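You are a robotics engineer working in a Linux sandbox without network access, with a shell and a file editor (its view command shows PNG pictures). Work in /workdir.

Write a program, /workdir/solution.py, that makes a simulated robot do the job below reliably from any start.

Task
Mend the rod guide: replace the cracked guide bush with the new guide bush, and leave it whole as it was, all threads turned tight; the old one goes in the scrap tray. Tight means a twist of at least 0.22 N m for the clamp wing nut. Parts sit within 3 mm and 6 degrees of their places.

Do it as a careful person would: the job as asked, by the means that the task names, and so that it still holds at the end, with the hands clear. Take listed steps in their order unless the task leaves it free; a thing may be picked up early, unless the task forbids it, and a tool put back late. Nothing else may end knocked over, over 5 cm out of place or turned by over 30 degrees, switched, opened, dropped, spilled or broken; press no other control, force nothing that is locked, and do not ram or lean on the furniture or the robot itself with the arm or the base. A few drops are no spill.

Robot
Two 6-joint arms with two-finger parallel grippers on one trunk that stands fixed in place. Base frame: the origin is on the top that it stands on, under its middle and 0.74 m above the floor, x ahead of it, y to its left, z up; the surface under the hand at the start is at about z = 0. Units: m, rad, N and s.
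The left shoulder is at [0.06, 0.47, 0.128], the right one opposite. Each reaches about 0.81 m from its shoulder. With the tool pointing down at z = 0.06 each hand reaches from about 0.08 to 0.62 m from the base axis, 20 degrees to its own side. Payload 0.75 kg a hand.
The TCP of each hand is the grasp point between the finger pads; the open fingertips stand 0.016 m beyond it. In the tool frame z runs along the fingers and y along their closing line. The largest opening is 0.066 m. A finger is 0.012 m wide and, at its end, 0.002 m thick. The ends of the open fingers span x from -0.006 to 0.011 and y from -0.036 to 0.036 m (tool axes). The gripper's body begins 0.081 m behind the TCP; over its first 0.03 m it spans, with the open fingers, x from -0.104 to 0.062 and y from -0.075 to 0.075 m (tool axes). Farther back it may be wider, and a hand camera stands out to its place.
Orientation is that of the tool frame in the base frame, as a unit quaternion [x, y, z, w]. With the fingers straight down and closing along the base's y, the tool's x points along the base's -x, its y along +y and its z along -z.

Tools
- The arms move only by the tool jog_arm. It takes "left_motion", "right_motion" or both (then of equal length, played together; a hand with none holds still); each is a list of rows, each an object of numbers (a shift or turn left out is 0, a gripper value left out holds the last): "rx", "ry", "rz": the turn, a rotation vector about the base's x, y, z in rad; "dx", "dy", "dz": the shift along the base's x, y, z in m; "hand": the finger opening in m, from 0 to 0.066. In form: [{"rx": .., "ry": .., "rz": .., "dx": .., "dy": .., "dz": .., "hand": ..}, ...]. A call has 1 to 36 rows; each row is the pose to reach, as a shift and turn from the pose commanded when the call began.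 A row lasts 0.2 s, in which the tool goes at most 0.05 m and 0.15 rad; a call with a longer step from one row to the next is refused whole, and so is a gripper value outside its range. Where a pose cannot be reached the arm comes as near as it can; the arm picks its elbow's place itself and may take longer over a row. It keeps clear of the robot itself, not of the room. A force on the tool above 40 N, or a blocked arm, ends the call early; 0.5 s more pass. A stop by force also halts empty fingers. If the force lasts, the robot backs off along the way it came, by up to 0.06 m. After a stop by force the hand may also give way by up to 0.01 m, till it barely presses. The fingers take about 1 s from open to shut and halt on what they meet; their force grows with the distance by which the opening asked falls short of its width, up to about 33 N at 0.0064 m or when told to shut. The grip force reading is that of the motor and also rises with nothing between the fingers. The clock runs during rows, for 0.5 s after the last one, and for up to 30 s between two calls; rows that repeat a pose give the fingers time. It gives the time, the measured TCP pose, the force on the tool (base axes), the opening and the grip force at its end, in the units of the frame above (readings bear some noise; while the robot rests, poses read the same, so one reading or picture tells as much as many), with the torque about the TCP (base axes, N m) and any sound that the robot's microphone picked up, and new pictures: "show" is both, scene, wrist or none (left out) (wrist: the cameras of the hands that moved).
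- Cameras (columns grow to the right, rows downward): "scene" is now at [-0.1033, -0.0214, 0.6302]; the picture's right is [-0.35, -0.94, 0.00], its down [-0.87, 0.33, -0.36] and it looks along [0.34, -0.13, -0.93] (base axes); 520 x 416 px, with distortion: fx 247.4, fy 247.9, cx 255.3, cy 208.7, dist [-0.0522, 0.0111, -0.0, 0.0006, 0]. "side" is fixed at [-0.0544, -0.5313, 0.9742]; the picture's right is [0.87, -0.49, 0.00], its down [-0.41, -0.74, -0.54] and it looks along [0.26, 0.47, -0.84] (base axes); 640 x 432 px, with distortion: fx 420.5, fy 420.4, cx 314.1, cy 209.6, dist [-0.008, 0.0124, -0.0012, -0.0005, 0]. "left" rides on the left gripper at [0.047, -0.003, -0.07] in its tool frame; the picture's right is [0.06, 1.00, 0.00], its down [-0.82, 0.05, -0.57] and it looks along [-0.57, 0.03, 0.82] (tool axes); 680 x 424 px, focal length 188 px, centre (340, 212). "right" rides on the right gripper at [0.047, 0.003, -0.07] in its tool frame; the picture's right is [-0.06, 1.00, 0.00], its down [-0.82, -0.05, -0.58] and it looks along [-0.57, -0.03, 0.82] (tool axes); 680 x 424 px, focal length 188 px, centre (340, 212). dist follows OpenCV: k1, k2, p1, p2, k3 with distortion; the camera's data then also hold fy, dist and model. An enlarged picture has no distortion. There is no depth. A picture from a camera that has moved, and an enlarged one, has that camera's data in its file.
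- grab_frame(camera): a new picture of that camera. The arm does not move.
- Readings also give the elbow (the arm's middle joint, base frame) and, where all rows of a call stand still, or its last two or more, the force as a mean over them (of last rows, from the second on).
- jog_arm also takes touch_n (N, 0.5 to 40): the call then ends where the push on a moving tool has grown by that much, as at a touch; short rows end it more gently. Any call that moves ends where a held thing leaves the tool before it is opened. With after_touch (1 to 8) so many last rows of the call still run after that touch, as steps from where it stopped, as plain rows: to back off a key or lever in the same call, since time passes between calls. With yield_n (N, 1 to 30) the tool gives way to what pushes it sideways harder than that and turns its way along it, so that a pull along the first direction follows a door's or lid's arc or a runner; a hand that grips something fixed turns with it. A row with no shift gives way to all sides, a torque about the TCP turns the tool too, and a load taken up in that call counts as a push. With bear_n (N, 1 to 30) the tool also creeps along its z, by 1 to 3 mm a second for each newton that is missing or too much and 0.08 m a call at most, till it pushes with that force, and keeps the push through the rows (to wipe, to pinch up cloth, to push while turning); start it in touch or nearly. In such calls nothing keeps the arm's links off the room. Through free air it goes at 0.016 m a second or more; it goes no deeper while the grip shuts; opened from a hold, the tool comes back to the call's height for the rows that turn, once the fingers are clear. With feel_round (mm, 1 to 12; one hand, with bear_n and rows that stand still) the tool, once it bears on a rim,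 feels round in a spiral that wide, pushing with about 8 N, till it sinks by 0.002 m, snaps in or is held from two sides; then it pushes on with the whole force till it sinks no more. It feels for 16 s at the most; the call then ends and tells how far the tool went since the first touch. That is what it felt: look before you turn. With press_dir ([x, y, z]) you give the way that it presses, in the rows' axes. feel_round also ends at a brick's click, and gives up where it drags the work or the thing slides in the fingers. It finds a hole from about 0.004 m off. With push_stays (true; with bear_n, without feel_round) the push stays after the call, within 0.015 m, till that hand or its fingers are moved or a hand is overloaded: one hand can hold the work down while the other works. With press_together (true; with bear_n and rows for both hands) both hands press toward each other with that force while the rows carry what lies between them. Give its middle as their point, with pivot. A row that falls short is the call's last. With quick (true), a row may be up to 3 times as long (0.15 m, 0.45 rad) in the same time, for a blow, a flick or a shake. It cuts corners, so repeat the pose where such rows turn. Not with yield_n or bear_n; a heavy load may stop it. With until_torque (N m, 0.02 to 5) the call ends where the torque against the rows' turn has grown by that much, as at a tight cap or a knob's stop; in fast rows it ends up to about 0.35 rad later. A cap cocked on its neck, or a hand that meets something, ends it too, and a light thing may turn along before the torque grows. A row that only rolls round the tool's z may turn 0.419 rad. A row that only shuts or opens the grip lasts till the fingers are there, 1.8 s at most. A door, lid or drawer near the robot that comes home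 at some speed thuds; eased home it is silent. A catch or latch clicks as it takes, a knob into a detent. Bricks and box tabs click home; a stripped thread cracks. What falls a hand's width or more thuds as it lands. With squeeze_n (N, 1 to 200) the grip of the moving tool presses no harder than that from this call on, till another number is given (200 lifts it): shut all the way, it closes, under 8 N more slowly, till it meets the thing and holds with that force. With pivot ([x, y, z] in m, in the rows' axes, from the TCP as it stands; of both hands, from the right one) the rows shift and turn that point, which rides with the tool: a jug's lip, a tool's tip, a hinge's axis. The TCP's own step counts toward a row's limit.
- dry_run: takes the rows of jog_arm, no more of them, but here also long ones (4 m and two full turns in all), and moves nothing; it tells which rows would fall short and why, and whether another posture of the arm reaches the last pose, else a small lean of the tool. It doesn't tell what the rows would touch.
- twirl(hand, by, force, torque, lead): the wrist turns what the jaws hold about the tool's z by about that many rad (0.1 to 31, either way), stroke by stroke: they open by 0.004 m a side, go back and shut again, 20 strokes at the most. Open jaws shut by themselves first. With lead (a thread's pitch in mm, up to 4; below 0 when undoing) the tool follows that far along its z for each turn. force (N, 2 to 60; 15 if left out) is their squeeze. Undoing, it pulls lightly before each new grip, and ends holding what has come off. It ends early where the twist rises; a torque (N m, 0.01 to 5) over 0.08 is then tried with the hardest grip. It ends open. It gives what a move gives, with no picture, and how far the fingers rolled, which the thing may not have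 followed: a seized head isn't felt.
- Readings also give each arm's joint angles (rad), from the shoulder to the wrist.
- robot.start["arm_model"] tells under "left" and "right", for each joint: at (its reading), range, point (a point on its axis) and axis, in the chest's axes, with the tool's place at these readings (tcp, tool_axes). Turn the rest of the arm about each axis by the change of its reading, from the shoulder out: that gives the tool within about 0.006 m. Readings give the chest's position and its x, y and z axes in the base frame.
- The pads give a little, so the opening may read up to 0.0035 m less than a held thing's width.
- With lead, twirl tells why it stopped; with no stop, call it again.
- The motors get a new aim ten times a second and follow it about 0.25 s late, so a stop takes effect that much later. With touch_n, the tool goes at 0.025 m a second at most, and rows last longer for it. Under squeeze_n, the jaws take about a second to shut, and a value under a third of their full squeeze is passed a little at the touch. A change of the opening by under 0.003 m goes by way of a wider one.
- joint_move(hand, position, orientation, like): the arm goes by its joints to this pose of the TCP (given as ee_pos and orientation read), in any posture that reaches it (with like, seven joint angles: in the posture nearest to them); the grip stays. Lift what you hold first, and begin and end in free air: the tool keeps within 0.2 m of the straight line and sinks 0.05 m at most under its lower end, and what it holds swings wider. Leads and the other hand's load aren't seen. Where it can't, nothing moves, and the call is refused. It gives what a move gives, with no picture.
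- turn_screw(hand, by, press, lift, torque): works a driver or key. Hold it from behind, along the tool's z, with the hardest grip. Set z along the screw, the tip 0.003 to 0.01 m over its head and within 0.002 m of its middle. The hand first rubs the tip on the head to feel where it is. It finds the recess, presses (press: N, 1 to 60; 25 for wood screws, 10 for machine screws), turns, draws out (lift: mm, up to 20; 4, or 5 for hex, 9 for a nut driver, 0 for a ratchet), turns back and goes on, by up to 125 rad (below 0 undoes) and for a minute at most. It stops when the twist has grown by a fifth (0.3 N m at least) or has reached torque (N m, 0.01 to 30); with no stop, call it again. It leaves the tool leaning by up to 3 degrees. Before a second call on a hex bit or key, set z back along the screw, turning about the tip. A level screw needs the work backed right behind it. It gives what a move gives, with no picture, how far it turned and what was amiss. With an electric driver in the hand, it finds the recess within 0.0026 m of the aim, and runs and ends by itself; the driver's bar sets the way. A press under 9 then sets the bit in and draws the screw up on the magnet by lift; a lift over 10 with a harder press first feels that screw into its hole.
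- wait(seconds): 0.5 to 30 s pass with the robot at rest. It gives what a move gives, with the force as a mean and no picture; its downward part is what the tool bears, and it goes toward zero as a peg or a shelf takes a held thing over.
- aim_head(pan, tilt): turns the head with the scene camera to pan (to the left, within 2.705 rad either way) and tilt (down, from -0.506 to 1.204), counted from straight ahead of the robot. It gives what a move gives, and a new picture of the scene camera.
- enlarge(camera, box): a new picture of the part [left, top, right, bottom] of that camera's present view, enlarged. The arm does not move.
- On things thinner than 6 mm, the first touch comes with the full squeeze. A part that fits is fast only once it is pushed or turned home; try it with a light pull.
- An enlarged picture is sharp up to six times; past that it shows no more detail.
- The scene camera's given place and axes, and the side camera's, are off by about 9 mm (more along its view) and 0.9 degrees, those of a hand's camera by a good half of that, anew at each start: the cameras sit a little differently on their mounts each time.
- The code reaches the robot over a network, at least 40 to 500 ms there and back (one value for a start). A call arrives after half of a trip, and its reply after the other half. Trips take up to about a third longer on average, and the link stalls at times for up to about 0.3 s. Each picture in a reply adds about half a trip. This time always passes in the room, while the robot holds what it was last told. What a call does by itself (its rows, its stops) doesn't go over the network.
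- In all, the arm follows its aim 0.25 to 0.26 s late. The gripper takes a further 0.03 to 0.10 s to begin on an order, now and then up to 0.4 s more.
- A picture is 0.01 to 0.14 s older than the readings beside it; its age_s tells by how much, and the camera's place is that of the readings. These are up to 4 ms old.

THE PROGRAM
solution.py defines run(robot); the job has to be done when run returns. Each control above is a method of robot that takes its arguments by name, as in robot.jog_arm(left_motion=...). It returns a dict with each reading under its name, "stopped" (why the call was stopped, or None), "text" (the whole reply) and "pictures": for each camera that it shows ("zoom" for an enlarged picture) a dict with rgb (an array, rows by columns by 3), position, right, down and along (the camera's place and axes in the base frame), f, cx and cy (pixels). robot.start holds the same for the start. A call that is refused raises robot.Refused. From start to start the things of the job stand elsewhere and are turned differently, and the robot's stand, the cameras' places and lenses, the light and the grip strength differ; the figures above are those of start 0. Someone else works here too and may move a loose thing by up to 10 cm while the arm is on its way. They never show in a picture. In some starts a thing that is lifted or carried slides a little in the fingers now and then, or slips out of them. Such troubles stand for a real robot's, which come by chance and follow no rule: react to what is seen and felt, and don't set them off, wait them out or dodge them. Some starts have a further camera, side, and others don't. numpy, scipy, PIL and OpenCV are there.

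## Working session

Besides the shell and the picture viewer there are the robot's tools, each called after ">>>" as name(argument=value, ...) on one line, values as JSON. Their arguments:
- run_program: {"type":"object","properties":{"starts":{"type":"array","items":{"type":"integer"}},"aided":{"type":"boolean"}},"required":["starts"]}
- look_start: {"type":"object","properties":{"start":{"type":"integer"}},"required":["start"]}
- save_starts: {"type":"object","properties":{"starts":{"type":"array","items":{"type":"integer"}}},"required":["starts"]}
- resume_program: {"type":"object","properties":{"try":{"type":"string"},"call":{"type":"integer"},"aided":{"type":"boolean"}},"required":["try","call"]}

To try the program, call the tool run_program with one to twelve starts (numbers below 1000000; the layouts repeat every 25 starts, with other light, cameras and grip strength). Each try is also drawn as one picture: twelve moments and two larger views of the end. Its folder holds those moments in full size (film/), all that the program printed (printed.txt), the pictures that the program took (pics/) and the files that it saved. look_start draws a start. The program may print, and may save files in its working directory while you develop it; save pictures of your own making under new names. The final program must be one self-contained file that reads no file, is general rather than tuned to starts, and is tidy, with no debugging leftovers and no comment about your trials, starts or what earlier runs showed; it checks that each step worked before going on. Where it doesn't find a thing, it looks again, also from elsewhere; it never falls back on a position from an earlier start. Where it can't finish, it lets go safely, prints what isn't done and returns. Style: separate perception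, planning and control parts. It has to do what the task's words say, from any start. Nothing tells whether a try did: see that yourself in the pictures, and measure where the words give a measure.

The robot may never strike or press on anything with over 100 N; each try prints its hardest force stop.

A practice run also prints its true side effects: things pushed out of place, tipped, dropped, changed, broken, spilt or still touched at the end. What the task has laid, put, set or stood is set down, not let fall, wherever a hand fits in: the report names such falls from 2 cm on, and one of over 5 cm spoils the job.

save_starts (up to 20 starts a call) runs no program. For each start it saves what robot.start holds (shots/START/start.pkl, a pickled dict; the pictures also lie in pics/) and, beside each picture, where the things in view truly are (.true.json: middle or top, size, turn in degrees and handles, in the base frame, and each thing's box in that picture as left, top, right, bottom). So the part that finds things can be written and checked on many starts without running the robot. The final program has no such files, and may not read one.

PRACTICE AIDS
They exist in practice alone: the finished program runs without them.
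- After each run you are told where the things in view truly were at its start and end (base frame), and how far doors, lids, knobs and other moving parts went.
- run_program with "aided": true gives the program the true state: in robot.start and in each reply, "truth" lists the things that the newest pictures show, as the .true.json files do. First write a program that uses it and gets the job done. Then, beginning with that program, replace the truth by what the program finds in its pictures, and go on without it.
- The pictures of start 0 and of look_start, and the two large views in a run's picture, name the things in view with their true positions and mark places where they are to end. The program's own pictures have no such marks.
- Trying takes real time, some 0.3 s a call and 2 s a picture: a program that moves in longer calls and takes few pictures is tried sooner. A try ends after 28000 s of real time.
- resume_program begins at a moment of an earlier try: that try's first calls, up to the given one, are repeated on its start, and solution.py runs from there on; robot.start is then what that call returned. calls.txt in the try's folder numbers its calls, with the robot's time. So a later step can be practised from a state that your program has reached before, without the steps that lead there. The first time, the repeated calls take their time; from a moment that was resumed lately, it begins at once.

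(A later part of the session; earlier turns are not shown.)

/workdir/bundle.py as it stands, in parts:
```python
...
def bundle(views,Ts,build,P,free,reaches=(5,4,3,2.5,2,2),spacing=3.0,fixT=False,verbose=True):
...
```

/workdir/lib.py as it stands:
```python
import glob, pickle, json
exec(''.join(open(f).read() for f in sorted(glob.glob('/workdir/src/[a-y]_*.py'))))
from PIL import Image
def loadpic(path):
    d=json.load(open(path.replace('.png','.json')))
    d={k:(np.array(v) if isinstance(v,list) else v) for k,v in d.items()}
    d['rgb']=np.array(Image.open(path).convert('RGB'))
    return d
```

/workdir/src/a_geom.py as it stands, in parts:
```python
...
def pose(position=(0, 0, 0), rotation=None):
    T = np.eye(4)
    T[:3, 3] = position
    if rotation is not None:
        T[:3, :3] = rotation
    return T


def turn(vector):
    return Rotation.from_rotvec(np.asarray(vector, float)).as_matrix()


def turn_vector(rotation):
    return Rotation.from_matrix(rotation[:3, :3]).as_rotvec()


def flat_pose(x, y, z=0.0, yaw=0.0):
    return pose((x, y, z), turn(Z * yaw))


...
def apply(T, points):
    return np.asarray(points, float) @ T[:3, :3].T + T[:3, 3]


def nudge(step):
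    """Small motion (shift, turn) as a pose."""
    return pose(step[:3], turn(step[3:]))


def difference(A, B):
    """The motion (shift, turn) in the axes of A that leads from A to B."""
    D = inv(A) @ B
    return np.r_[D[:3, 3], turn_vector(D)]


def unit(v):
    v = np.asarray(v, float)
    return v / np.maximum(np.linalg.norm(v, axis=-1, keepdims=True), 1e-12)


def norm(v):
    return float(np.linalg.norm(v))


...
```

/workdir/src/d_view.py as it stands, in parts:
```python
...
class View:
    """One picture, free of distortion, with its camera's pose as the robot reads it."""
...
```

View /workdir/tmp/a.png

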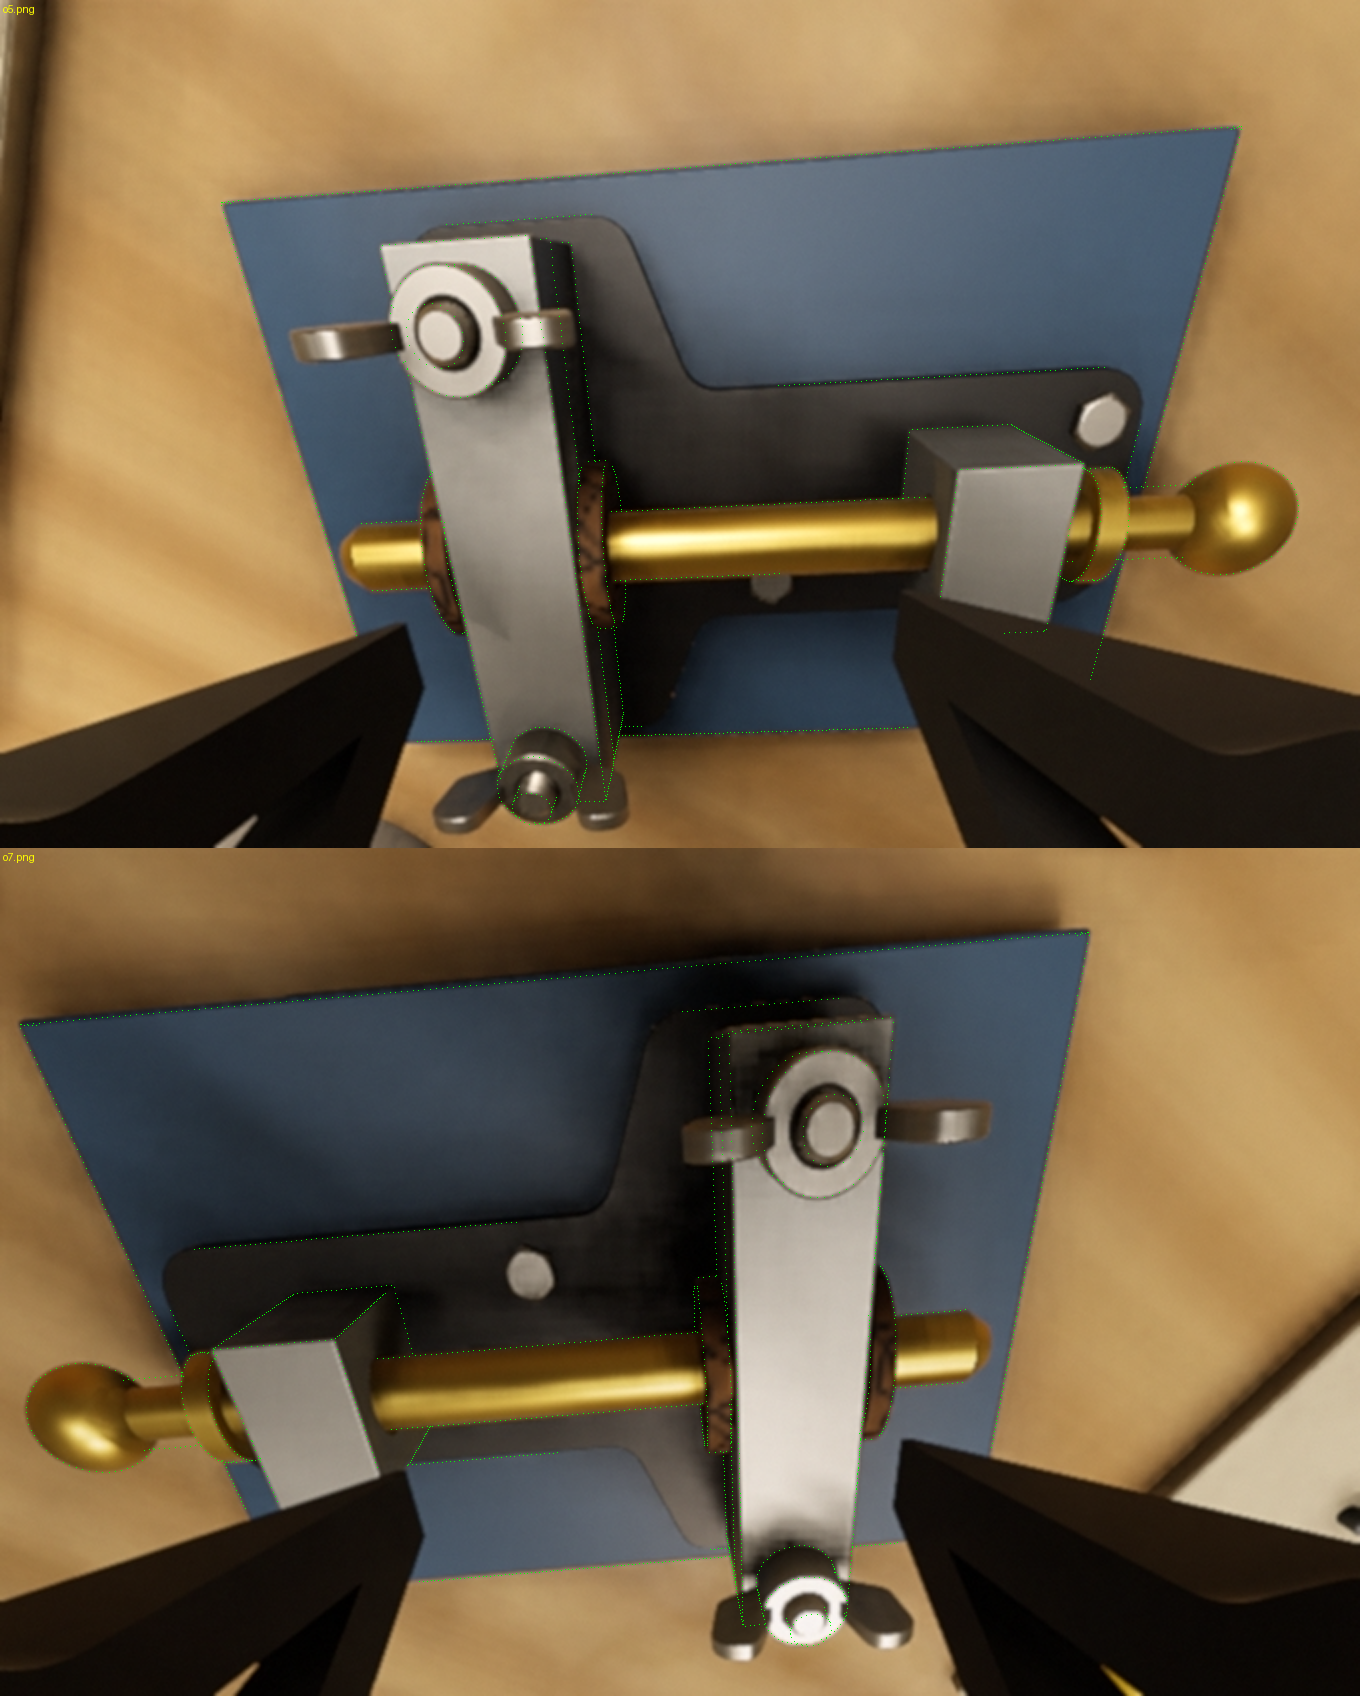

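```bash
cd /workdir; cat > errmodel.py <<'EOF'
exec(open('/workdir/bundle.py').read().split("if __name__")[0])
from scipy.optimize import least_squares
files,P,Ts=pickle.load(open('tmp/bundle.pkl','rb'))
LOG=pickle.load(open('runs/003_start0/log.pkl','rb'))
st=pickle.load(open('shots/0/start.pkl','rb'))
am=st['arm_model']['right']
def fk(q):
    T=np.eye(4)
    for a,p,d in zip(am['axis'],am['point'],np.array(q)-am['at']):
        R=turn(unit(a)*d); T=T@pose(np.array(p)-R@p,R)
    return pose(st['chest position'])@T@pose(am['tcp'],Rotation.from_matrix(np.array(am['tool_axes']).T).as_matrix())
obs=[]
for name,k,r in LOG:
    if 'right' in r.get('pictures',{}):
        pic=r['pictures']['right']
        for f,T in zip(files,Ts):
            if 'right' in f and norm(loadpic(f)['position']-pic['position'])<1e-5 and '029' not in f:
                E=pose(r['right_ee_pos'],Rotation.from_quat(r['right_orientation']).as_matrix())
                obs.append((np.array(r['right_joint angles']),E,View(pic).read,T,r['right_contact_force']))
                print(f[-13:],np.round(difference(E,fk(r['right_joint angles']))*[1e3,1e3,1e3,57,57,57],2),np.round(difference(np.eye(4),inv(E)@View(pic).read)*[1e3,1e3,1e3,57.3,57.3,57.3],2))
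                break
def res(x,mode):
    out=[]
    G=flat_pose(0.198,-0.034,0,-55*DEG)@flat_pose(x[12],x[13],0,x[14])
    for q,E,C,T,F in obs:
        dq=np.insert(x[6:12],2,0)
        Et=fk(q+dq)@inv(fk(q))@E
        Ct=Et@inv(E)@C@nudge(x[:6])
        out.append(difference(Ct,G@inv(T))*[1e3,1e3,1e3,200,200,200])
    return np.r_[np.ravel(out),x[12:14]/0.0004,x[14]/0.006,x[:3]/0.004,x[3:6]/0.009,x[6:12]/0.1]
s=least_squares(res,np.zeros(15),args=(0,))
print(np.round(s.x[:3]*1e3,1),np.round(s.x[3:6]/DEG,2),np.round(s.x[6:12]/DEG,2),s.x[12:])
print(np.round(s.fun[:6*len(obs)].reshape(-1,6)*[1,1,1,.286,.286,.286],2))
for o in obs: print(o[0],o[4])
EOF
python3 errmodel.py; python3 - <<'EOF'
exec(open('/workdir/lib.py').read())
ims=[]
for f in ['runs/003_start0/pics/035_right.png','shots/3/pics/000_left.png']:
    a=np.array(Image.open(f).convert('RGB')).astype(float)
    a=(255*(a/255)**0.45).astype(np.uint8)
    ims.append(cv2.resize(a[150:],None,fx=2,fy=2,interpolation=cv2.INTER_CUBIC))
Image.fromarray(np.vstack(ims)).save('tmp/a.png')
EOF
```

```text
Traceback (most recent call last):
  File "/workdir/errmodel.py", line 1, in <module>
    exec(open('/workdir/bundle.py').read().split("if __name__")[0])
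    ~~~~^^^^^^^^^^^^^^^^^^^^^^^^^^^^^^^^^^^^^^^^^^^^^^^^^^^^^^^^^^^
  File "<string>", line 1
    exec(open('/workdir/calib_model.py').read().split("
                                                      ^
SyntaxError: unterminated string literal (detected at line 1)
```

View /workdir/tmp/a.png

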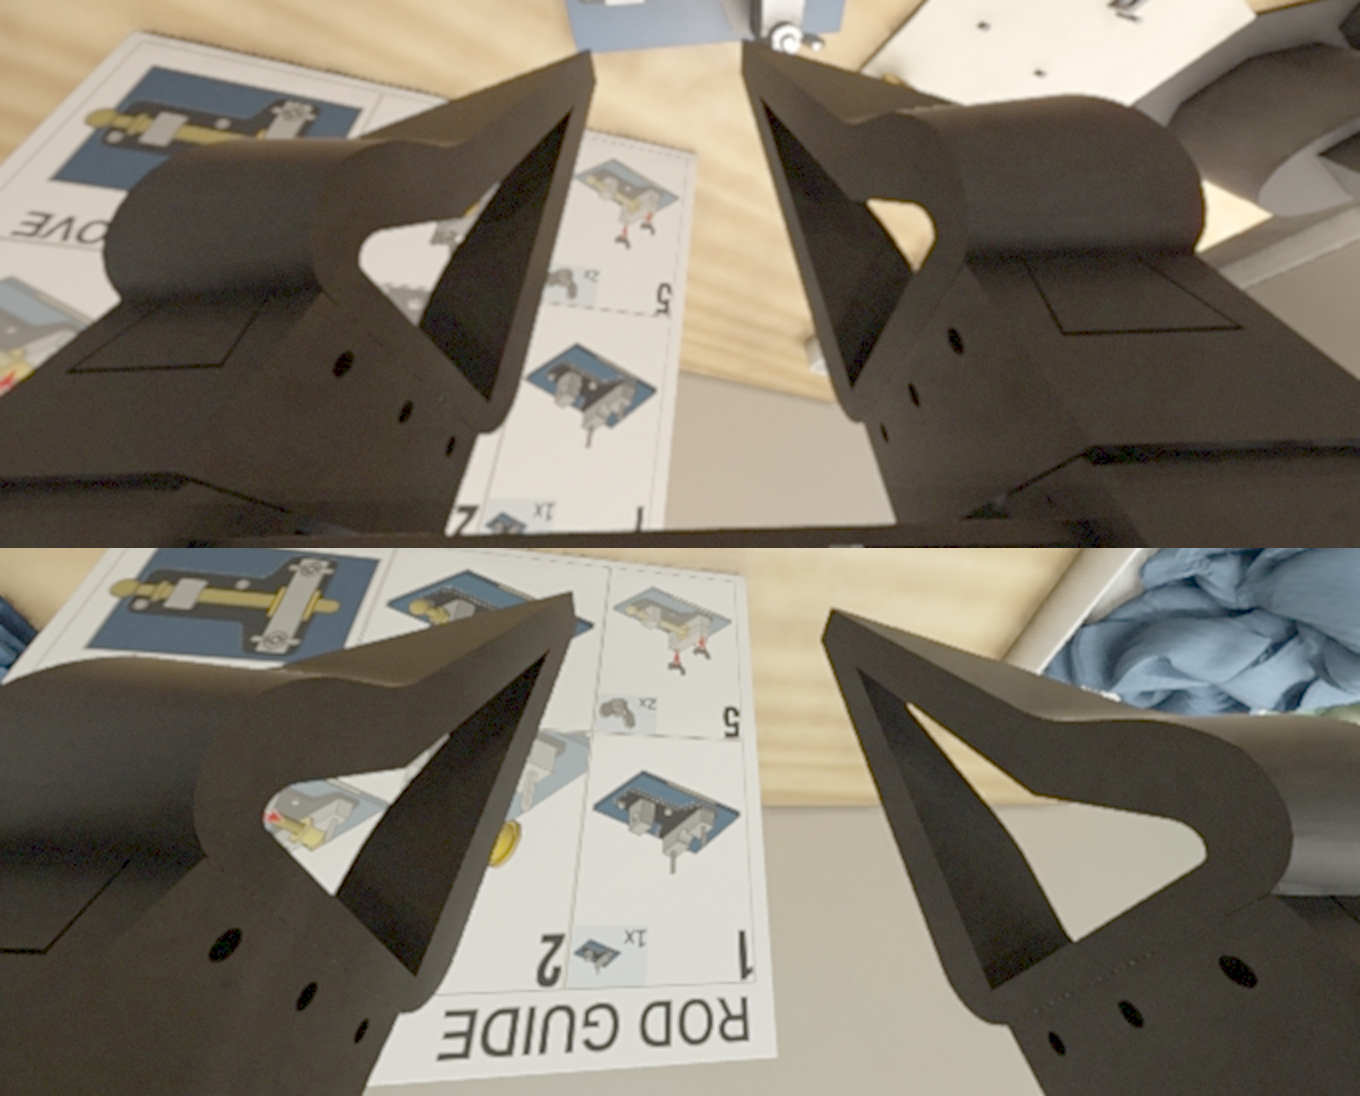

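```bash
cd /workdir; sed -i '1s/.*/from lib import */' calib_model.py; sed -i '1s/.*/from calib_model import */' bundle.py; sed -i '1s/.*/from bundle import */' errmodel.py; python3 errmodel.py; python3 - <<'EOF'
from lib import *
ims=[]
for s in range(6):
  row=[]
  for h in ('left','right'):
    a=np.array(Image.open(f'shots/{s}/pics/000_{h}.png').convert('RGB'))[155:215,240:440]
    row.append(cv2.resize(a,None,fx=3,fy=3,interpolation=cv2.INTER_CUBIC))
  ims.append(np.hstack(row))
Image.fromarray(np.vstack(ims)).save('tmp/a.png')
EOF
```

```text
002_right.png [ 0.16 -0.49 -0.31  0.04  0.01 -0.09] [ 46.77   2.89 -69.98 -26.7  -28.48  90.13]
004_right.png [-0.34  0.31  0.21 -0.03  0.04 -0.01] [ 46.57   2.53 -69.66 -26.85 -28.41  90.32]
007_right.png [ 0.18  0.2   0.05 -0.14 -0.08  0.13] [ 46.96   2.35 -69.72 -26.95 -28.37  90.32]
011_right.png [ 0.4   0.32  0.38  0.01 -0.04  0.05] [ 47.21   2.53 -69.96 -26.9  -28.48  90.18]
015_right.png [ 0.2   0.2  -0.29  0.06  0.02  0.09] [ 47.75   2.64 -69.9  -27.02 -28.54  90.23]
019_right.png [-0.06  0.12 -0.19 -0.01  0.08 -0.04] [ 46.67   3.02 -70.05 -26.67 -28.43  90.17]
022_right.png [-0.13  0.04 -0.08 -0.02 -0.03  0.05] [ 47.05   3.54 -69.71 -26.72 -28.6   90.2 ]
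026_right.png [-0.24 -0.39 -0.08  0.12 -0.08 -0.  ] [ 47.76   3.67 -69.88 -26.81 -28.77  90.17]
033_right.png [ 0.3  -0.26  0.02 -0.05 -0.07 -0.04] [ 47.08   3.   -69.37 -26.83 -28.56  90.22]
[ 2.6  0.7 -4. ] [-0.27  0.34  0.2 ] [ 0.8  -0.95  0.44  0.95 -2.5   0.97] [-1.99630461e-05  1.71056934e-05 -6.11198660e-04]
[[-0.01  0.69 -0.06  0.07  0.03  0.1 ]
 [-0.07  0.03 -0.01  0.04 -0.03  0.04]
 [ 0.37 -0.7   0.76 -0.08 -0.19 -0.12]
 [-0.15 -0.54  0.1  -0.05  0.08 -0.06]
 [ 0.18  0.24  0.01  0.04  0.09  0.05]
 [ 0.13 -0.27 -0.33 -0.07  0.03 -0.01]
 [ 0.22  0.17 -0.26  0.08 -0.07 -0.02]
 [-0.4  -0.62 -0.19 -0.21  0.07 -0.07]
 [-0.13  1.04 -0.27  0.1   0.09  0.14]]
[ 1.265  0.349  0.     1.295 -0.002  1.497  0.059] [-3.4, -10.9, -3.9]
[ 1.299  0.412  0.     1.288  0.003  1.442 -0.897] [1.4, 4.2, 3.7]
[ 1.332  0.473  0.     1.309 -0.005  1.375 -0.853] [-2.1, -11.9, -1.6]
[ 1.295  0.419  0.     1.346  0.003  1.381 -1.667] [4.0, 13.2, 1.7]
[ 1.255  0.372  0.     1.419  0.     1.349 -2.506] [4.4, 10.6, 0.8]
[ 1.271  0.393  0.     1.398  0.002  1.356 -0.122] [2.1, 10.1, 1.6]
[ 1.265  0.379  0.     1.417 -0.002  1.356  0.658] [0.3, 6.3, -0.9]
[ 1.23   0.332  0.     1.485 -0.007  1.325  1.415] [3.6, 11.2, -0.3]
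[1.173 0.279 0.    1.292 0.031 1.611 0.571] [-1.4, -2.8, -4.1]
```

View /workdir/tmp/a.png

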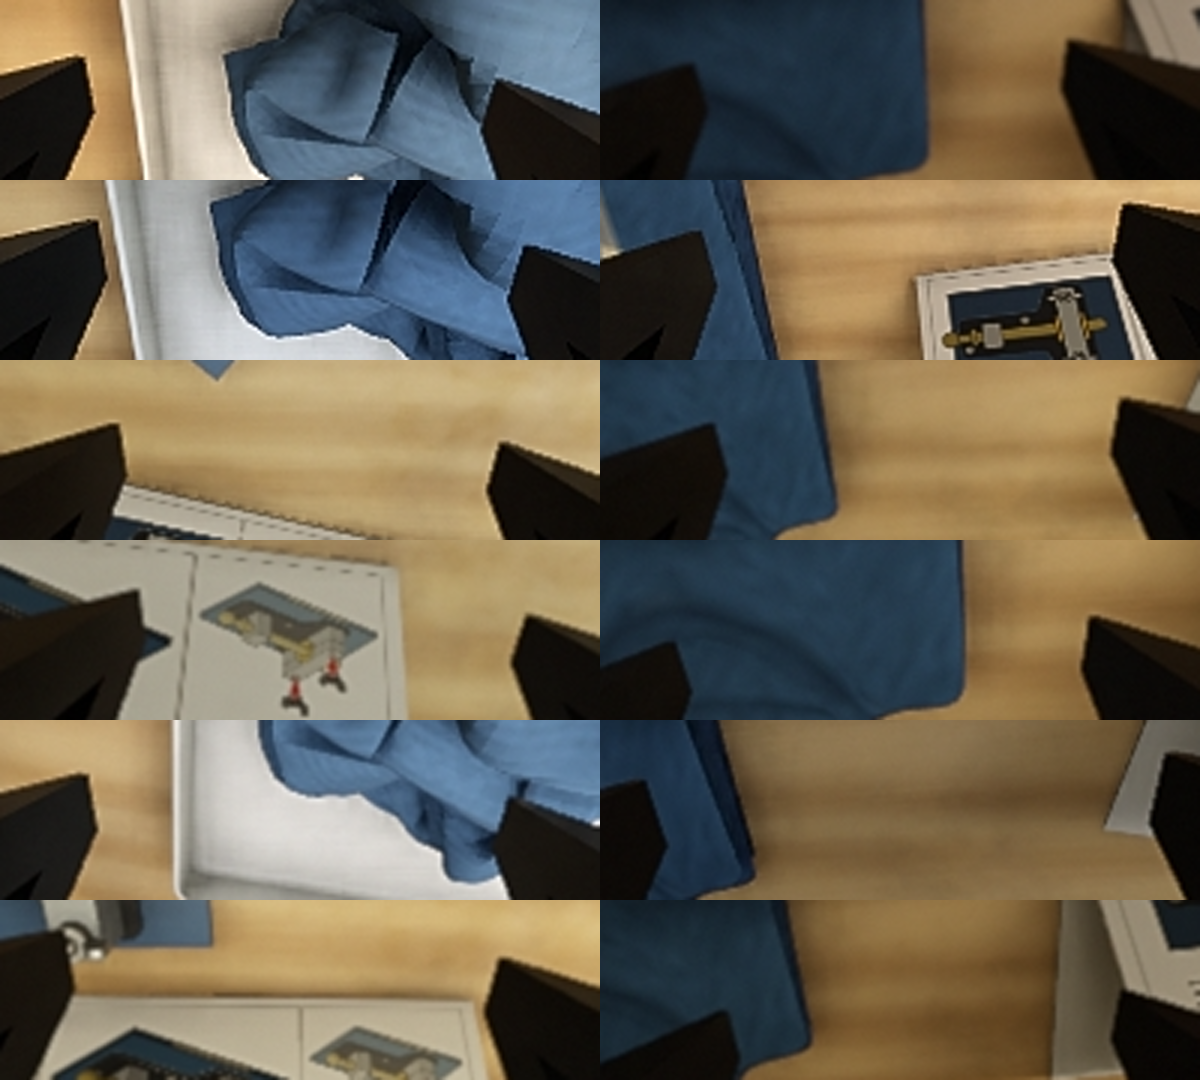

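```bash
cd /workdir; cat > solution.py <<'EOF'
import numpy as np, pickle
from scipy.spatial.transform import Rotation as Rot
LOG=[]
def down(psi):
    c,s=np.cos(psi),np.sin(psi)
    return np.array([[c,s,0],[s,-c,0],[0,0,-1.]])
class B:
    def __init__(s,robot):
        s.r=robot; s.last=robot.start; s.p,s.R=s.pose('right')
    def call(s,name,**k):
        r=getattr(s.r,name)(**k)
        if 'left_ee_pos' in r: s.last=r
        LOG.append((name,k,{a:b for a,b in r.items()}))
        return r
    def pose(s,h):
        return np.array(s.last[h+'_ee_pos']),Rot.from_quat(s.last[h+'_orientation']).as_matrix()
    def rep(s,tag):
        h='right';r=s.last;p1,R1=s.pose(h)
        print(tag,'%.1f'%r['time_s'],np.round((p1-s.p)*1e3,1),np.round(np.degrees(Rot.from_matrix(R1@s.R.T).as_rotvec()),1),np.round(r[h+'_contact_force']).astype(int))
    def move(s,p,R,hold=0,speed=0.03,**k):
        d=np.array(p)-s.p; w=Rot.from_matrix(R@s.R.T).as_rotvec()
        n=max(1,int(np.ceil(max(np.linalg.norm(d)/speed,np.linalg.norm(w)/0.14))))
        rows=[]
        for i in list(range(1,n+1))+[n]*hold:
            t=i/n
            rows.append({a:float(b) for a,b in dict(dx=d[0]*t,dy=d[1]*t,dz=d[2]*t,rx=w[0]*t,ry=w[1]*t,rz=w[2]*t).items()})
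        r=s.call('jog_arm',right_motion=rows,**k); s.p=np.array(p); s.R=R
        s.rep('move %s'%np.round(d*1e3,1))
    def wait(s,n,t=0.5):
        for i in range(n): s.call('wait',seconds=t); s.rep('   wait')
def run(robot):
    b=B(robot)
    b.move([0.2,-0.03,0.16],down(np.radians(-110)));b.wait(3);b.wait(2,3)
    b.move(b.p+[0,0,-0.03],b.R);b.wait(3);b.wait(1,3)
    for ax in range(3):
        for st in (1,1,1,-1,-1,-1):
            b.move(b.p+np.eye(3)[ax]*st*0.001,b.R,hold=2)
        b.wait(1,2)
    b.move(b.p,down(np.radians(-20)));b.wait(3);b.wait(1,3)
    b.move(b.p+[0.02,0,0],b.R,speed=0.002);b.wait(2)
    b.move(b.p+[0,0.02,0],b.R,speed=0.002);b.wait(2)
    b.move(b.p+[0,0,0.02],b.R,speed=0.002);b.wait(2)
    b.move(b.p+[0,0,-0.02],b.R,speed=0.002);b.wait(2)
    pickle.dump(LOG,open('log.pkl','wb'))
EOF
```

```text
(no output)
```

>>> run_program(starts=[0])

```text
start 0: the program ran to its end; ended at 82 s after 49 calls; force stops 0; side effects: none; picture: runs/004_start0/film.png
truly, at the start (base frame, m): rod guide middle [0.198, -0.034, 0.038], turned -55.0 degrees; new guide bush middle [0.216, 0.152, 0.027], turned 9.0 degrees; shift rod middle [0.208, -0.048, 0.042], turned -55.0 degrees; bush clamp middle [0.176, -0.001, 0.051], turned -55.0 degrees; clamp wing nut middle [0.141, -0.026, 0.071], turned -55.0 degrees; clamp wing nut middle [0.21, 0.023, 0.071], turned -55.0 degrees; cracked guide bush middle [0.176, -0.001, 0.042], turned -55.0 degrees; scrap tray top [0.11, -0.29, 0.004], turned -127.0 degrees; blue work t-shirt middle [0.404, 0.557, 0.048], its own corners (two of the hem, then the upper outer ends) [[0.42, 0.581, 0.071], [0.314, 0.531, 0.005], [0.39, 0.574, 0.005], [0.468, 0.439, 0.005]], the middle of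 its top edge [0.419, 0.511, 0.01], 13% lying open; wash basket middle [0.398, 0.55, 0.02], turned -90.0 degrees; folded work t-shirt middle [0.387, -0.594, 0.029], turned -89.0 degrees; folded work t-shirt middle [0.404, -0.589, 0.009], turned -91.0 degrees; rod guide leaflet middle [0.492, -0.126, 0.133], turned -77.0 degrees; scrap tray middle [0.11, -0.29, 0.015], turned -127.0 degrees; first cream parts board middle [0.131, 0.247, 0.013], turned -91.0 degrees
truly, at the end (base frame, m): rod guide middle [0.198, -0.034, 0.038], turned -55.0 degrees; new guide bush middle [0.216, 0.152, 0.027], turned 9.0 degrees; shift rod middle [0.208, -0.048, 0.042], turned -55.0 degrees; bush clamp middle [0.176, -0.001, 0.051], turned -55.0 degrees; clamp wing nut middle [0.141, -0.026, 0.071], turned -55.0 degrees; clamp wing nut middle [0.21, 0.023, 0.071], turned -55.0 degrees; cracked guide bush middle [0.176, -0.001, 0.042], turned -55.0 degrees; scrap tray top [0.11, -0.29, 0.004], turned -127.0 degrees; blue work t-shirt middle [0.404, 0.557, 0.048], its own corners (two of the hem, then the upper outer ends) [[0.42, 0.581, 0.071], [0.314, 0.531, 0.005], [0.39, 0.574, 0.005], [0.468, 0.439, 0.005]], the middle of its top edge [0.419, 0.511, 0.01], 13% lying open; wash basket middle [0.398, 0.55, 0.02], turned -90.0 degrees; first cream parts board middle [0.131, 0.247, 0.013], turned -91.0 degrees; rod guide leaflet middle [0.492, -0.126, 0.133], turned -77.0 degrees; scrap tray middle [0.11, -0.29, 0.015], turned -127.0 degrees
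.4] [0 1 2]
   wait 22.4 [ 1.7 -3.9  0.3] [ 0.4  0.  -0.4] [-1  0  2]
move [1. 0. 0.] 23.6 [ 0.6 -4.2 -1.2] [ 0.1  0.1 -0.4] [-3 -8 -1]
move [1. 0. 0.] 24.8 [-0.5 -4.7 -1.7] [-0.1  0.1 -0.4] [ -5 -10  -2]
move [1. 0. 0.] 26.1 [-1.5 -4.5 -2.4] [-0.1  0.2 -0.2] [-4 -9 -2]
move [-1.  0.  0.] 27.3 [-0.4 -4.4 -2.8] [-0.1  0.2 -0.2] [ -3 -10  -2]
move [-1.  0.  0.] 28.5 [ 0.7 -4.3 -2.7] [-0.1  0.2 -0.2] [-2 -6 -1]
move [-1.  0.  0.] 29.8 [ 1.6 -4.1 -2.6] [-0.1  0.2 -0.1] [-3 -7 -2]
   wait 32.4 [ 1.6 -4.  -2.4] [-0.1  0.2 -0.1] [-3 -6  0]
move [0. 1. 0.] 33.6 [ 1.3 -4.9 -2.3] [-0.1  0.2 -0.1] [-2 -8 -2]
move [0. 1. 0.] 34.8 [ 1.3 -5.5 -2.6] [-0.3  0.2 -0.1] [ -2 -10  -2]
move [0. 1. 0.] 36.1 [ 2.  -4.8 -3.5] [-0.3  0.2 -0.1] [ -2 -12  -3]
move [ 0. -1.  0.] 37.3 [ 1.9 -3.9 -3.4] [-0.3  0.2 -0.1] [-1 -7 -1]
move [ 0. -1.  0.] 38.5 [ 1.9 -2.8 -3.4] [-0.3  0.2 -0.1] [-1 -2  0]
move [ 0. -1.  0.] 39.8 [ 1.9 -1.7 -3.4] [-0.3  0.2 -0.1] [2 4 1]
   wait 42.4 [ 1.8 -1.8 -3.6] [-0.3  0.2 -0.1] [2 4 1]
move [0. 0. 1.] 43.6 [ 1.6 -2.1 -4.5] [-0.3  0.2 -0.1] [-1 -2 -2]
move [0. 0. 1.] 44.8 [ 1.6 -2.  -5.4] [-0.3  0.2 -0.1] [ 0 -1 -1]
move [0. 0. 1.] 46.1 [ 1.  -2.4 -6.1] [-0.5  0.2 -0.1] [ 0 -3 -1]
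move [ 0.  0. -1.] 47.3 [ 1.  -2.3 -5. ] [-0.5  0.2 -0.1] [-1 -2 -1]
move [ 0.  0. -1.] 48.5 [ 1.  -2.2 -4. ] [-0.5  0.2 -0.1] [1 2 0]
move [ 0.  0. -1.] 49.8 [ 1.5 -1.8 -3.3] [-0.3  0.2 -0.1] [2 3 1]
   wait 52.4 [ 1.4 -1.9 -3.4] [-0.3  0.2 -0.1] [0 2 2]
move [0. 0. 0.] 55.4 [-2.4 -3.5 -2.4] [-0.9  1.6 -0.3] [-4 -9 -2]
   wait 56.5 [-2.3 -3.4 -2.3] [-0.9  1.4 -0.2] [-5 -9 -1]
   wait 57.6 [-2.1 -3.3 -2.2] [-0.8  1.4 -0.2] [-4 -9 -1]
   wait 58.8 [-2.  -3.2 -2.2] [-0.8  1.4 -0.2] [-3 -8 -1]
   wait 62.4 [-1.4 -2.7 -1.9] [-0.8  1.4 -0.2] [-3 -8  0]
move [20.  0.  0.] 65.0 [-3.1 -3.7 -3.2] [-0.9  1.6 -0.2] [ -5 -10  -2]
   wait 66.1 [-2.6 -3.7 -3.1] [-0.9  1.6 -0.2] [-4 -8 -1]
   wait 67.2 [-2.2 -3.6 -3.3] [-0.9  1.6 -0.2] [-5 -8 -2]
move [ 0. 20.  0.] 69.9 [ 3.2 -4.8 -3.4] [-1.   1.7 -0. ] [ -4 -11  -2]
   wait 71.0 [ 3.2 -4.6 -3.3] [-0.9  1.6 -0. ] [ -4 -12  -2]
   wait 72.1 [ 3.2 -4.4 -3.3] [-0.9  1.6 -0. ] [ -4 -11  -2]
move [ 0.  0. 20.] 74.7 [ 2.1 -3.6 -7. ] [-1.3  1.7 -0.1] [-3 -8 -4]
   wait 75.8 [ 2.1 -3.4 -6.8] [-1.3  1.7 -0.1] [-3 -8 -4]
   wait 77.0 [ 2.1 -3.3 -6.7] [-1.3  1.7 -0.1] [-3 -7 -3]
move [  0.   0. -20.] 79.6 [ 3.  -0.4  1.5] [-0.2  1.3 -0. ] [1 2 4]
   wait 80.7 [ 2.9 -0.5  1.3] [-0.3  1.3 -0. ] [0 2 4]
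   wait 81.8 [ 2.9 -0.6  1. ] [-0.3  1.3 -0. ] [0 2 2]
```

```bash
cd /workdir; d=$(ls -d runs/* | tail -1); head -n -18 $d/printed.txt
```

```text
move [-194.5  439.2  -41.8] 4.0 [ 0.7 -7.3 -3.4] [-0.1  0.1 -0.7] [ -5 -11  -3]
   wait 5.1 [ 1.1 -6.3 -3.1] [ 0.1  0.1 -0.7] [ -3 -10  -3]
   wait 6.2 [ 1.1 -6.1 -3. ] [ 0.1  0.1 -0.7] [ -3 -10  -3]
   wait 7.3 [ 1.2 -6.  -2.9] [ 0.1  0.1 -0.7] [-4 -9 -2]
   wait 11.0 [ 1.1 -5.6 -2.8] [ 0.1  0.1 -0.6] [-3 -8 -2]
   wait 14.6 [ 1.1 -5.2 -2.7] [ 0.1  0.1 -0.6] [-2 -6 -2]
move [  0.   0. -30.] 15.4 [ 1.7 -3.5  2.1] [ 0.6 -0.1 -0.4] [0 2 3]
   wait 16.5 [ 1.6 -3.4  1.3] [ 0.6 -0.1 -0.4] [0 2 4]
   wait 17.6 [ 1.6 -3.5  1.1] [ 0.5 -0.1 -0.4] [0 2 4]
   wait 18.8 [ 1.6 -3.7  0.8] [ 0.5 -0.1 -0.4] [0 1 2]
   wait 22.4 [ 1.7 -3.9  0.3] [ 0.4  0.  -0.4] [-1  0  2]
move [1. 0. 0.] 23.6 [ 0.6 -4.2 -1.2] [ 0.1  0.1 -0.4] [-3 -8 -1]
move [1. 0. 0.] 24.8 [-0.5 -4.7 -1.7] [-0.1  0.1 -0.4] [ -5 -10  -2]
move [1. 0. 0.] 26.1 [-1.5 -4.5 -2.4] [-0.1  0.2 -0.2] [-4 -9 -2]
move [-1.  0.  0.] 27.3 [-0.4 -4.4 -2.8] [-0.1  0.2 -0.2] [ -3 -10  -2]
move [-1.  0.  0.] 28.5 [ 0.7 -4.3 -2.7] [-0.1  0.2 -0.2] [-2 -6 -1]
move [-1.  0.  0.] 29.8 [ 1.6 -4.1 -2.6] [-0.1  0.2 -0.1] [-3 -7 -2]
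   wait 32.4 [ 1.6 -4.  -2.4] [-0.1  0.2 -0.1] [-3 -6  0]
move [0. 1. 0.] 33.6 [ 1.3 -4.9 -2.3] [-0.1  0.2 -0.1] [-2 -8 -2]
move [0. 1. 0.] 34.8 [ 1.3 -5.5 -2.6] [-0.3  0.2 -0.1] [ -2 -10  -2]
move [0. 1. 0.] 36.1 [ 2.  -4.8 -3.5] [-0.3  0.2 -0.1] [ -2 -12  -3]
move [ 0. -1.  0.] 37.3 [ 1.9 -3.9 -3.4] [-0.3  0.2 -0.1] [-1 -7 -1]
move [ 0. -1.  0.] 38.5 [ 1.9 -2.8 -3.4] [-0.3  0.2 -0.1] [-1 -2  0]
move [ 0. -1.  0.] 39.8 [ 1.9 -1.7 -3.4] [-0.3  0.2 -0.1] [2 4 1]
   wait 42.4 [ 1.8 -1.8 -3.6] [-0.3  0.2 -0.1] [2 4 1]
move [0. 0. 1.] 43.6 [ 1.6 -2.1 -4.5] [-0.3  0.2 -0.1] [-1 -2 -2]
move [0. 0. 1.] 44.8 [ 1.6 -2.  -5.4] [-0.3  0.2 -0.1] [ 0 -1 -1]
move [0. 0. 1.] 46.1 [ 1.  -2.4 -6.1] [-0.5  0.2 -0.1] [ 0 -3 -1]
move [ 0.  0. -1.] 47.3 [ 1.  -2.3 -5. ] [-0.5  0.2 -0.1] [-1 -2 -1]
move [ 0.  0. -1.] 48.5 [ 1.  -2.2 -4. ] [-0.5  0.2 -0.1] [1 2 0]
move [ 0.  0. -1.] 49.8 [ 1.5 -1.8 -3.3] [-0.3  0.2 -0.1] [2 3 1]
```

```bash
cd /workdir; cat > src/f_chain.py <<'EOF'

# ----------------------------------------------------------------------------
# Planning: an arm's kinematics
# ----------------------------------------------------------------------------

class Chain:
    """The six turning joints of one arm, from the robot's own model."""

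    def __init__(self, start, side):
        model = start["arm_model"][side]
        chest = pose(start["chest position"], np.array(start["chest axes"], float).T)
        self.used = [i for i, axis in enumerate(model["axis"]) if norm(axis) > 0.5]
        self.axes = unit(np.array(model["axis"])[self.used]) @ chest[:3, :3].T
        self.points = apply(chest, np.array(model["point"])[self.used])
        self.at = np.array(model["at"])[self.used]
        self.low, self.high = np.array(model["range"])[self.used].T
        axes = Rotation.from_matrix(np.array(model["tool_axes"]).T).as_matrix()
        self.tool = chest @ pose(model["tcp"], axes)
        self.shoulder = self.points[1]

    def forward(self, q):
        """Tool pose, and its shift and turn in the base's axes per unit of each joint."""
        T, axes, points = np.eye(4), [], []
        for axis, point, R in zip(self.axes, self.points, turn(self.axes * (q - self.at)[:, None])):
            axes.append(T[:3, :3] @ axis)
            points.append(apply(T, point))
            T = T @ pose(point - R @ point, R)
        T = T @ self.tool
        return T, np.vstack([np.cross(axes, T[:3, 3] - np.array(points)).T, np.array(axes).T])

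    def tool_pose(self, q):
        return self.forward(q)[0]

    def solve(self, T, q):
        """Joints near q that give pose T, or None."""
        q = np.array(q, float)
        for _ in range(40):
            now, J = self.forward(q)
            error = np.r_[T[:3, 3] - now[:3, 3], turn_vector(T[:3, :3] @ now[:3, :3].T)]
            if norm(error) < 1e-6:
                return q
            step = np.linalg.solve(J.T @ J + 1e-7 * np.eye(6), J.T @ error)
            q += step * min(1.0, 0.3 / np.abs(step).max())
        return None

EOF
cat > ana.py <<'EOF'
from lib import *
import sys
LOG=pickle.load(open(sys.argv[1]+'/log.pkl','rb'))
st=pickle.load(open('shots/0/start.pkl','rb'))
ch=Chain(st,'right')
def E(r): return pose(r['right_ee_pos'],Rotation.from_quat(r['right_orientation']).as_matrix())
C=E(st); q=np.array(st['right_joint angles'])[ch.used]; qp=q
np.set_printoptions(linewidth=200,suppress=True)
for name,k,r in LOG:
    if name=='jog_arm':
        w=k['right_motion'][-1]
        C=pose(C[:3,3]+[w['dx'],w['dy'],w['dz']],turn([w['rx'],w['ry'],w['rz']])@C[:3,:3])
    qr=np.array(r['right_joint angles'])[ch.used]
    q=ch.solve(E(r),qr); qc=ch.solve(C,q)
    print(name[:4],'c-q',np.round((qc-q)*1e3,1),'dq',np.round((q-qp)*1e3,1),'read-q',np.round((qr-q)*1e3,1)); qp=q
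EOF
python3 ana.py runs/004_start0
```

```text
jog_ c-q [  6.9  21.9 -45.1  -1.2  21.6  -4.9] dq [1252.9  410.1 -395.8    3.2  -32.4   48.1] read-q [-0.9 -1.1  0.8  0.8 -0.6 -0.1]
wait c-q [  7.2  20.2 -41.5  -1.6  22.5  -4.5] dq [-0.3  1.7 -3.6  0.4 -0.9 -0.4] read-q [ 1.4  0.2 -0.6  0.4  2.3  0.3]
wait c-q [  7.   19.6 -40.2  -1.6  21.8  -4.7] dq [ 0.1  0.6 -1.3 -0.   0.7  0.1] read-q [ 1.3 -0.4 -1.3  0.4  1.6  0.2]
wait c-q [  7.2  19.2 -39.2  -1.6  21.2  -4.5] dq [-0.1  0.4 -1.  -0.   0.6 -0.1] read-q [ 1.4 -0.8 -0.3  0.4  1.   0.3]
wait c-q [  6.7  17.9 -37.   -1.6  20.3  -3.9] dq [ 0.5  1.2 -2.2  0.   1.  -0.7] read-q [ 0.9 -0.   0.9  0.4  0.   1. ]
wait c-q [  6.4  16.6 -34.6  -1.6  19.2  -4.2] dq [ 0.3  1.3 -2.4 -0.   1.   0.3] read-q [ 0.6 -1.4  1.3  0.4 -1.  -0.3]
jog_ c-q [  6.5  18.9 -22.3  -1.6  14.6   0.5] dq [ -0.1  12.5  65.7  -0.  -88.2  -4.6] read-q [0.7 0.2 0.5 0.5 1.2 0.3]
wait c-q [  6.2  18.1 -23.9  -1.6  17.    0.2] dq [ 0.3  0.7  1.6 -0.  -2.3  0.3] read-q [ 0.4 -0.6 -1.   0.5  2.5 -2. ]
wait c-q [  6.1  16.4 -21.8  -1.2  13.9   0. ] dq [ 0.1  1.7 -2.  -0.4  3.1  0.2] read-q [ 0.3 -0.3  2.   0.9 -0.6 -2.1]
wait c-q [  6.3  16.8 -23.6  -1.2  15.1   0.2] dq [-0.1 -0.5  1.7  0.  -1.3 -0.1] read-q [ 0.5  0.1  0.3  0.9  0.7 -2. ]
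wait c-q [  7.1  16.  -23.9  -2.4  14.7   1.3] dq [-0.9  0.9  0.3  1.2  0.4 -1.1] read-q [ 1.4 -0.7  1.9 -0.4  0.3 -0.9]
jog_ c-q [  4.7  13.3 -24.8  -1.6  12.7  -1.3] dq [ 0.3  3.8 -0.8 -0.8  2.6  0.5] read-q [ 1.  -1.5  2.7  0.4 -1.3 -1.4]
jog_ c-q [  2.6  13.8 -27.3  -1.2  11.9  -3.5] dq [ 0.   0.5  0.9 -0.4  1.4  0.1] read-q [ 1.  -0.  -0.2  0.8  1.3 -1.5]
jog_ c-q [  1.   12.6 -27.9  -2.5  12.1  -2.1] dq [-0.4  2.2 -1.1  1.2  0.5 -3.4] read-q [ 1.4 -0.3  0.9 -0.4  0.8  0.9]
jog_ c-q [  3.2  10.9 -26.5  -2.5  12.4   0.1] dq [-0.1  0.7  0.3 -0.  -1.  -0.1] read-q [ 1.5 -1.  -0.3 -0.4  1.8 -0.9]
jog_ c-q [  5.4   9.4 -23.9  -2.5  11.3   2.3] dq [-0.1  0.4 -0.9 -0.   0.5 -0.1] read-q [ 1.6  0.7  0.6 -0.4  1.3 -0.8]
jog_ c-q [  7.1   7.9 -21.2  -2.4  10.1   5.6] dq [ 0.3  0.5 -1.1 -0.   0.6 -1.3] read-q [ 1.3  0.2  1.7 -0.4  0.6  0.5]
wait c-q [  7.    7.7 -20.2  -2.4   9.3   5.6] dq [ 0.1  0.2 -1.  -0.   0.8  0.1] read-q [ 1.2 -0.   0.7 -0.4 -0.1  2.4]
jog_ c-q [  7.   11.1 -25.1  -2.4  10.9   5.5] dq [ 0.7 -0.1 -0.2  0.   0.3  0.7] read-q [ 0.5  0.1  0.9 -0.4 -0.4  1.7]
jog_ c-q [  7.2  11.  -26.   -2.1   9.1   5.7] dq [ 0.4  3.4 -4.4 -0.4  3.7  0.5] read-q [ 0.1 -2.4  1.3 -0.  -1.2  1.2]
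jog_ c-q [  8.2   7.4 -23.4  -2.   10.1   6.6] dq [-0.3  7.  -7.8 -0.   0.9 -0.3] read-q [ 0.4 -2.3  2.1 -0.  -2.   1.5]
jog_ c-q [  7.4   4.5 -18.6  -2.1   8.1   5.8] dq [ 0.1 -0.5  0.5  0.   0.1  0.1] read-q [ 1.3 -1.8  0.6 -0.  -0.1  1.4]
jog_ c-q [  6.6   0.9 -12.9  -2.1   6.    5.1] dq [ 0.1  0.3 -0.5  0.   0.2  0.1] read-q [ 1.2 -2.2  1.2 -0.  -0.3  1.3]
jog_ c-q [ 5.9 -2.8 -7.2 -2.1  4.   4.4] dq [ 0.1  0.3 -0.5  0.   0.2  0.1] read-q [ 1.1 -2.5  1.7 -0.  -2.5  1.2]
wait c-q [ 5.8 -2.5 -8.3 -2.1  4.8  4.3] dq [ 0.1 -0.3  1.2  0.  -0.9  0.1] read-q [ 1.  -2.2  1.5 -0.  -1.6  1.1]
jog_ c-q [  5.6  -1.9 -12.4  -2.1   8.2   4. ] dq [ 0.2 -1.3  1.7  0.  -0.4  0.2] read-q [ 0.8 -0.9 -0.1 -0.   0.8  0.9]
jog_ c-q [  5.5  -2.8 -14.   -2.1  10.8   4. ] dq [ 0.1  0.3 -0.7  0.   0.5  0.1] read-q [ 0.7 -1.2  0.6 -0.   0.3  0.8]
jog_ c-q [  4.4  -3.2 -15.8  -1.7  10.1   2.8] dq [ 1.1 -0.2 -0.7 -0.4  3.7  1.2] read-q [-0.4 -1.   0.3  0.4  0.6 -0.4]
jog_ c-q [  4.3  -2.8 -12.6  -1.7   6.6   2.7] dq [ 0.1  0.3 -0.8  0.   0.5  0.1] read-q [-0.5 -1.2  1.   0.4  0.1 -0.5]
jog_ c-q [ 4.2 -2.5 -9.7 -1.7  3.4  2.6] dq [ 0.1  0.3 -0.5  0.   0.2  0.1] read-q [-0.6 -1.6  1.5  0.4 -0.1 -0.5]
jog_ c-q [ 5.2 -2.  -8.1 -2.1  4.1  3.6] dq [-0.9  0.1  0.8  0.4 -3.7 -1. ] read-q [ 0.4 -1.7  0.7 -0.  -0.3  0.5]
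wait c-q [ 5.  -1.6 -9.  -2.1  4.7  3.5] dq [ 0.1 -0.4  0.9  0.  -0.5  0.1] read-q [ 0.2 -1.3  0.8 -0.   0.2  0.3]
jog_ c-q [  6.5  -3.5  -3.  -21.3 -16.6   5.4] dq [   -1.3     1.8    -5.9    18.4    20.5 -1572.4] read-q [ 0.6 -1.1 -0.3 -1.4  0.7 -0.3]
wait c-q [  5.8  -3.7  -2.3 -19.3 -16.9   6.3] dq [ 0.7  0.2 -0.7 -2.   0.2 -0.9] read-q [-0.1 -1.3  0.4  0.6  0.5 -1.4]
wait c-q [  6.2  -2.8  -3.4 -19.6 -14.7   6.8] dq [-0.5 -0.9  1.   0.3 -2.1 -0.5] read-q [ 0.3 -0.4 -1.7  0.3  2.6 -0.9]
wait c-q [  6.4  -3.2  -2.7 -19.6 -15.    6.9] dq [-0.1  0.4 -0.7 -0.   0.3 -0.1] read-q [-1.5  1.2 -1.   0.3  2.4 -0.7]
wait c-q [  7.3  -5.3   1.6 -19.6 -17.2   7.8] dq [-0.9  2.1 -4.3 -0.   2.2 -0.9] read-q [-0.6 -0.9  1.3  2.3  0.2  0.1]
jog_ c-q [  5.1  -2.9  -6.6 -20.3 -14.5   5.6] dq [-38.5  20.2 -27.4   0.8  10.3 -38.5] read-q [-1.1 -0.1  0.7 -0.5 -0.1  0.6]
wait c-q [  6.1  -3.4  -5.4 -20.3 -15.2   6.5] dq [-1.   0.5 -1.2 -0.   0.7 -1. ] read-q [-0.1 -0.7  2.   1.6 -0.8 -0.4]
wait c-q [  6.8  -4.4  -4.6 -20.3 -15.1   7.3] dq [-0.7  0.9 -0.8 -0.  -0.1 -0.7] read-q [-0.4 -1.6  0.8  1.6 -0.7  0.3]
jog_ c-q [ 18.5  -8.4   2.  -21.8 -19.8  20.5] dq [   2.4   73.  -117.6    1.5   46.9    0.8] read-q [ 0.2 -1.6  1.4  0.1 -1.6  1.6]
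wait c-q [ 17.7  -7.3   0.6 -20.2 -17.2  19.5] dq [ 0.8 -1.1  1.4 -1.6 -2.7  1. ] read-q [-0.6 -0.5 -0.   1.7  1.1  2.6]
wait c-q [ 17.5  -8.    1.7 -20.2 -17.6  19.4] dq [ 0.1  0.7 -1.2  0.   0.5  0.1] read-q [-0.7 -1.2 -0.9  1.7  0.6  2.4]
jog_ c-q [ 15.1 -16.6   3.3 -20.8 -18.8  15.4] dq [  2.4   1.1 -56.3   0.6  63.4   3.9] read-q [-1.2  0.7 -1.6  1.1  1.3 -0.4]
wait c-q [ 14.9 -17.3   5.1 -20.8 -19.9  15.3] dq [ 0.1  0.7 -1.8  0.   1.1  0.2] read-q [ 0.7  0.   0.2  1.1  2.2 -0.6]
wait c-q [ 14.9 -17.6   5.9 -20.8 -20.4  15.2] dq [ 0.1  0.3 -0.9  0.   0.6  0.1] read-q [ 0.6 -0.3 -0.9  1.1  1.6 -0.7]
jog_ c-q [ 14.4 -10.5  22.1 -20.4 -23.3  16. ] dq [  0.5   0.4  38.6  -0.4 -59.4  -0.8] read-q [ 0.1 -0.7  0.5 -0.5  2.   0.1]
wait c-q [ 14.1 -11.6  23.2 -20.  -25.3  15.7] dq [ 0.3  1.1 -1.1 -0.3  2.   0.3] read-q [-0.1 -1.8  1.6 -0.2 -0.  -0.2]
wait c-q [ 14.2 -11.4  21.9 -20.  -24.1  15.8] dq [-0.1 -0.2  1.4  0.  -1.1 -0.1] read-q [-0.1 -1.6  2.2 -0.2  1.1 -0.1]
```

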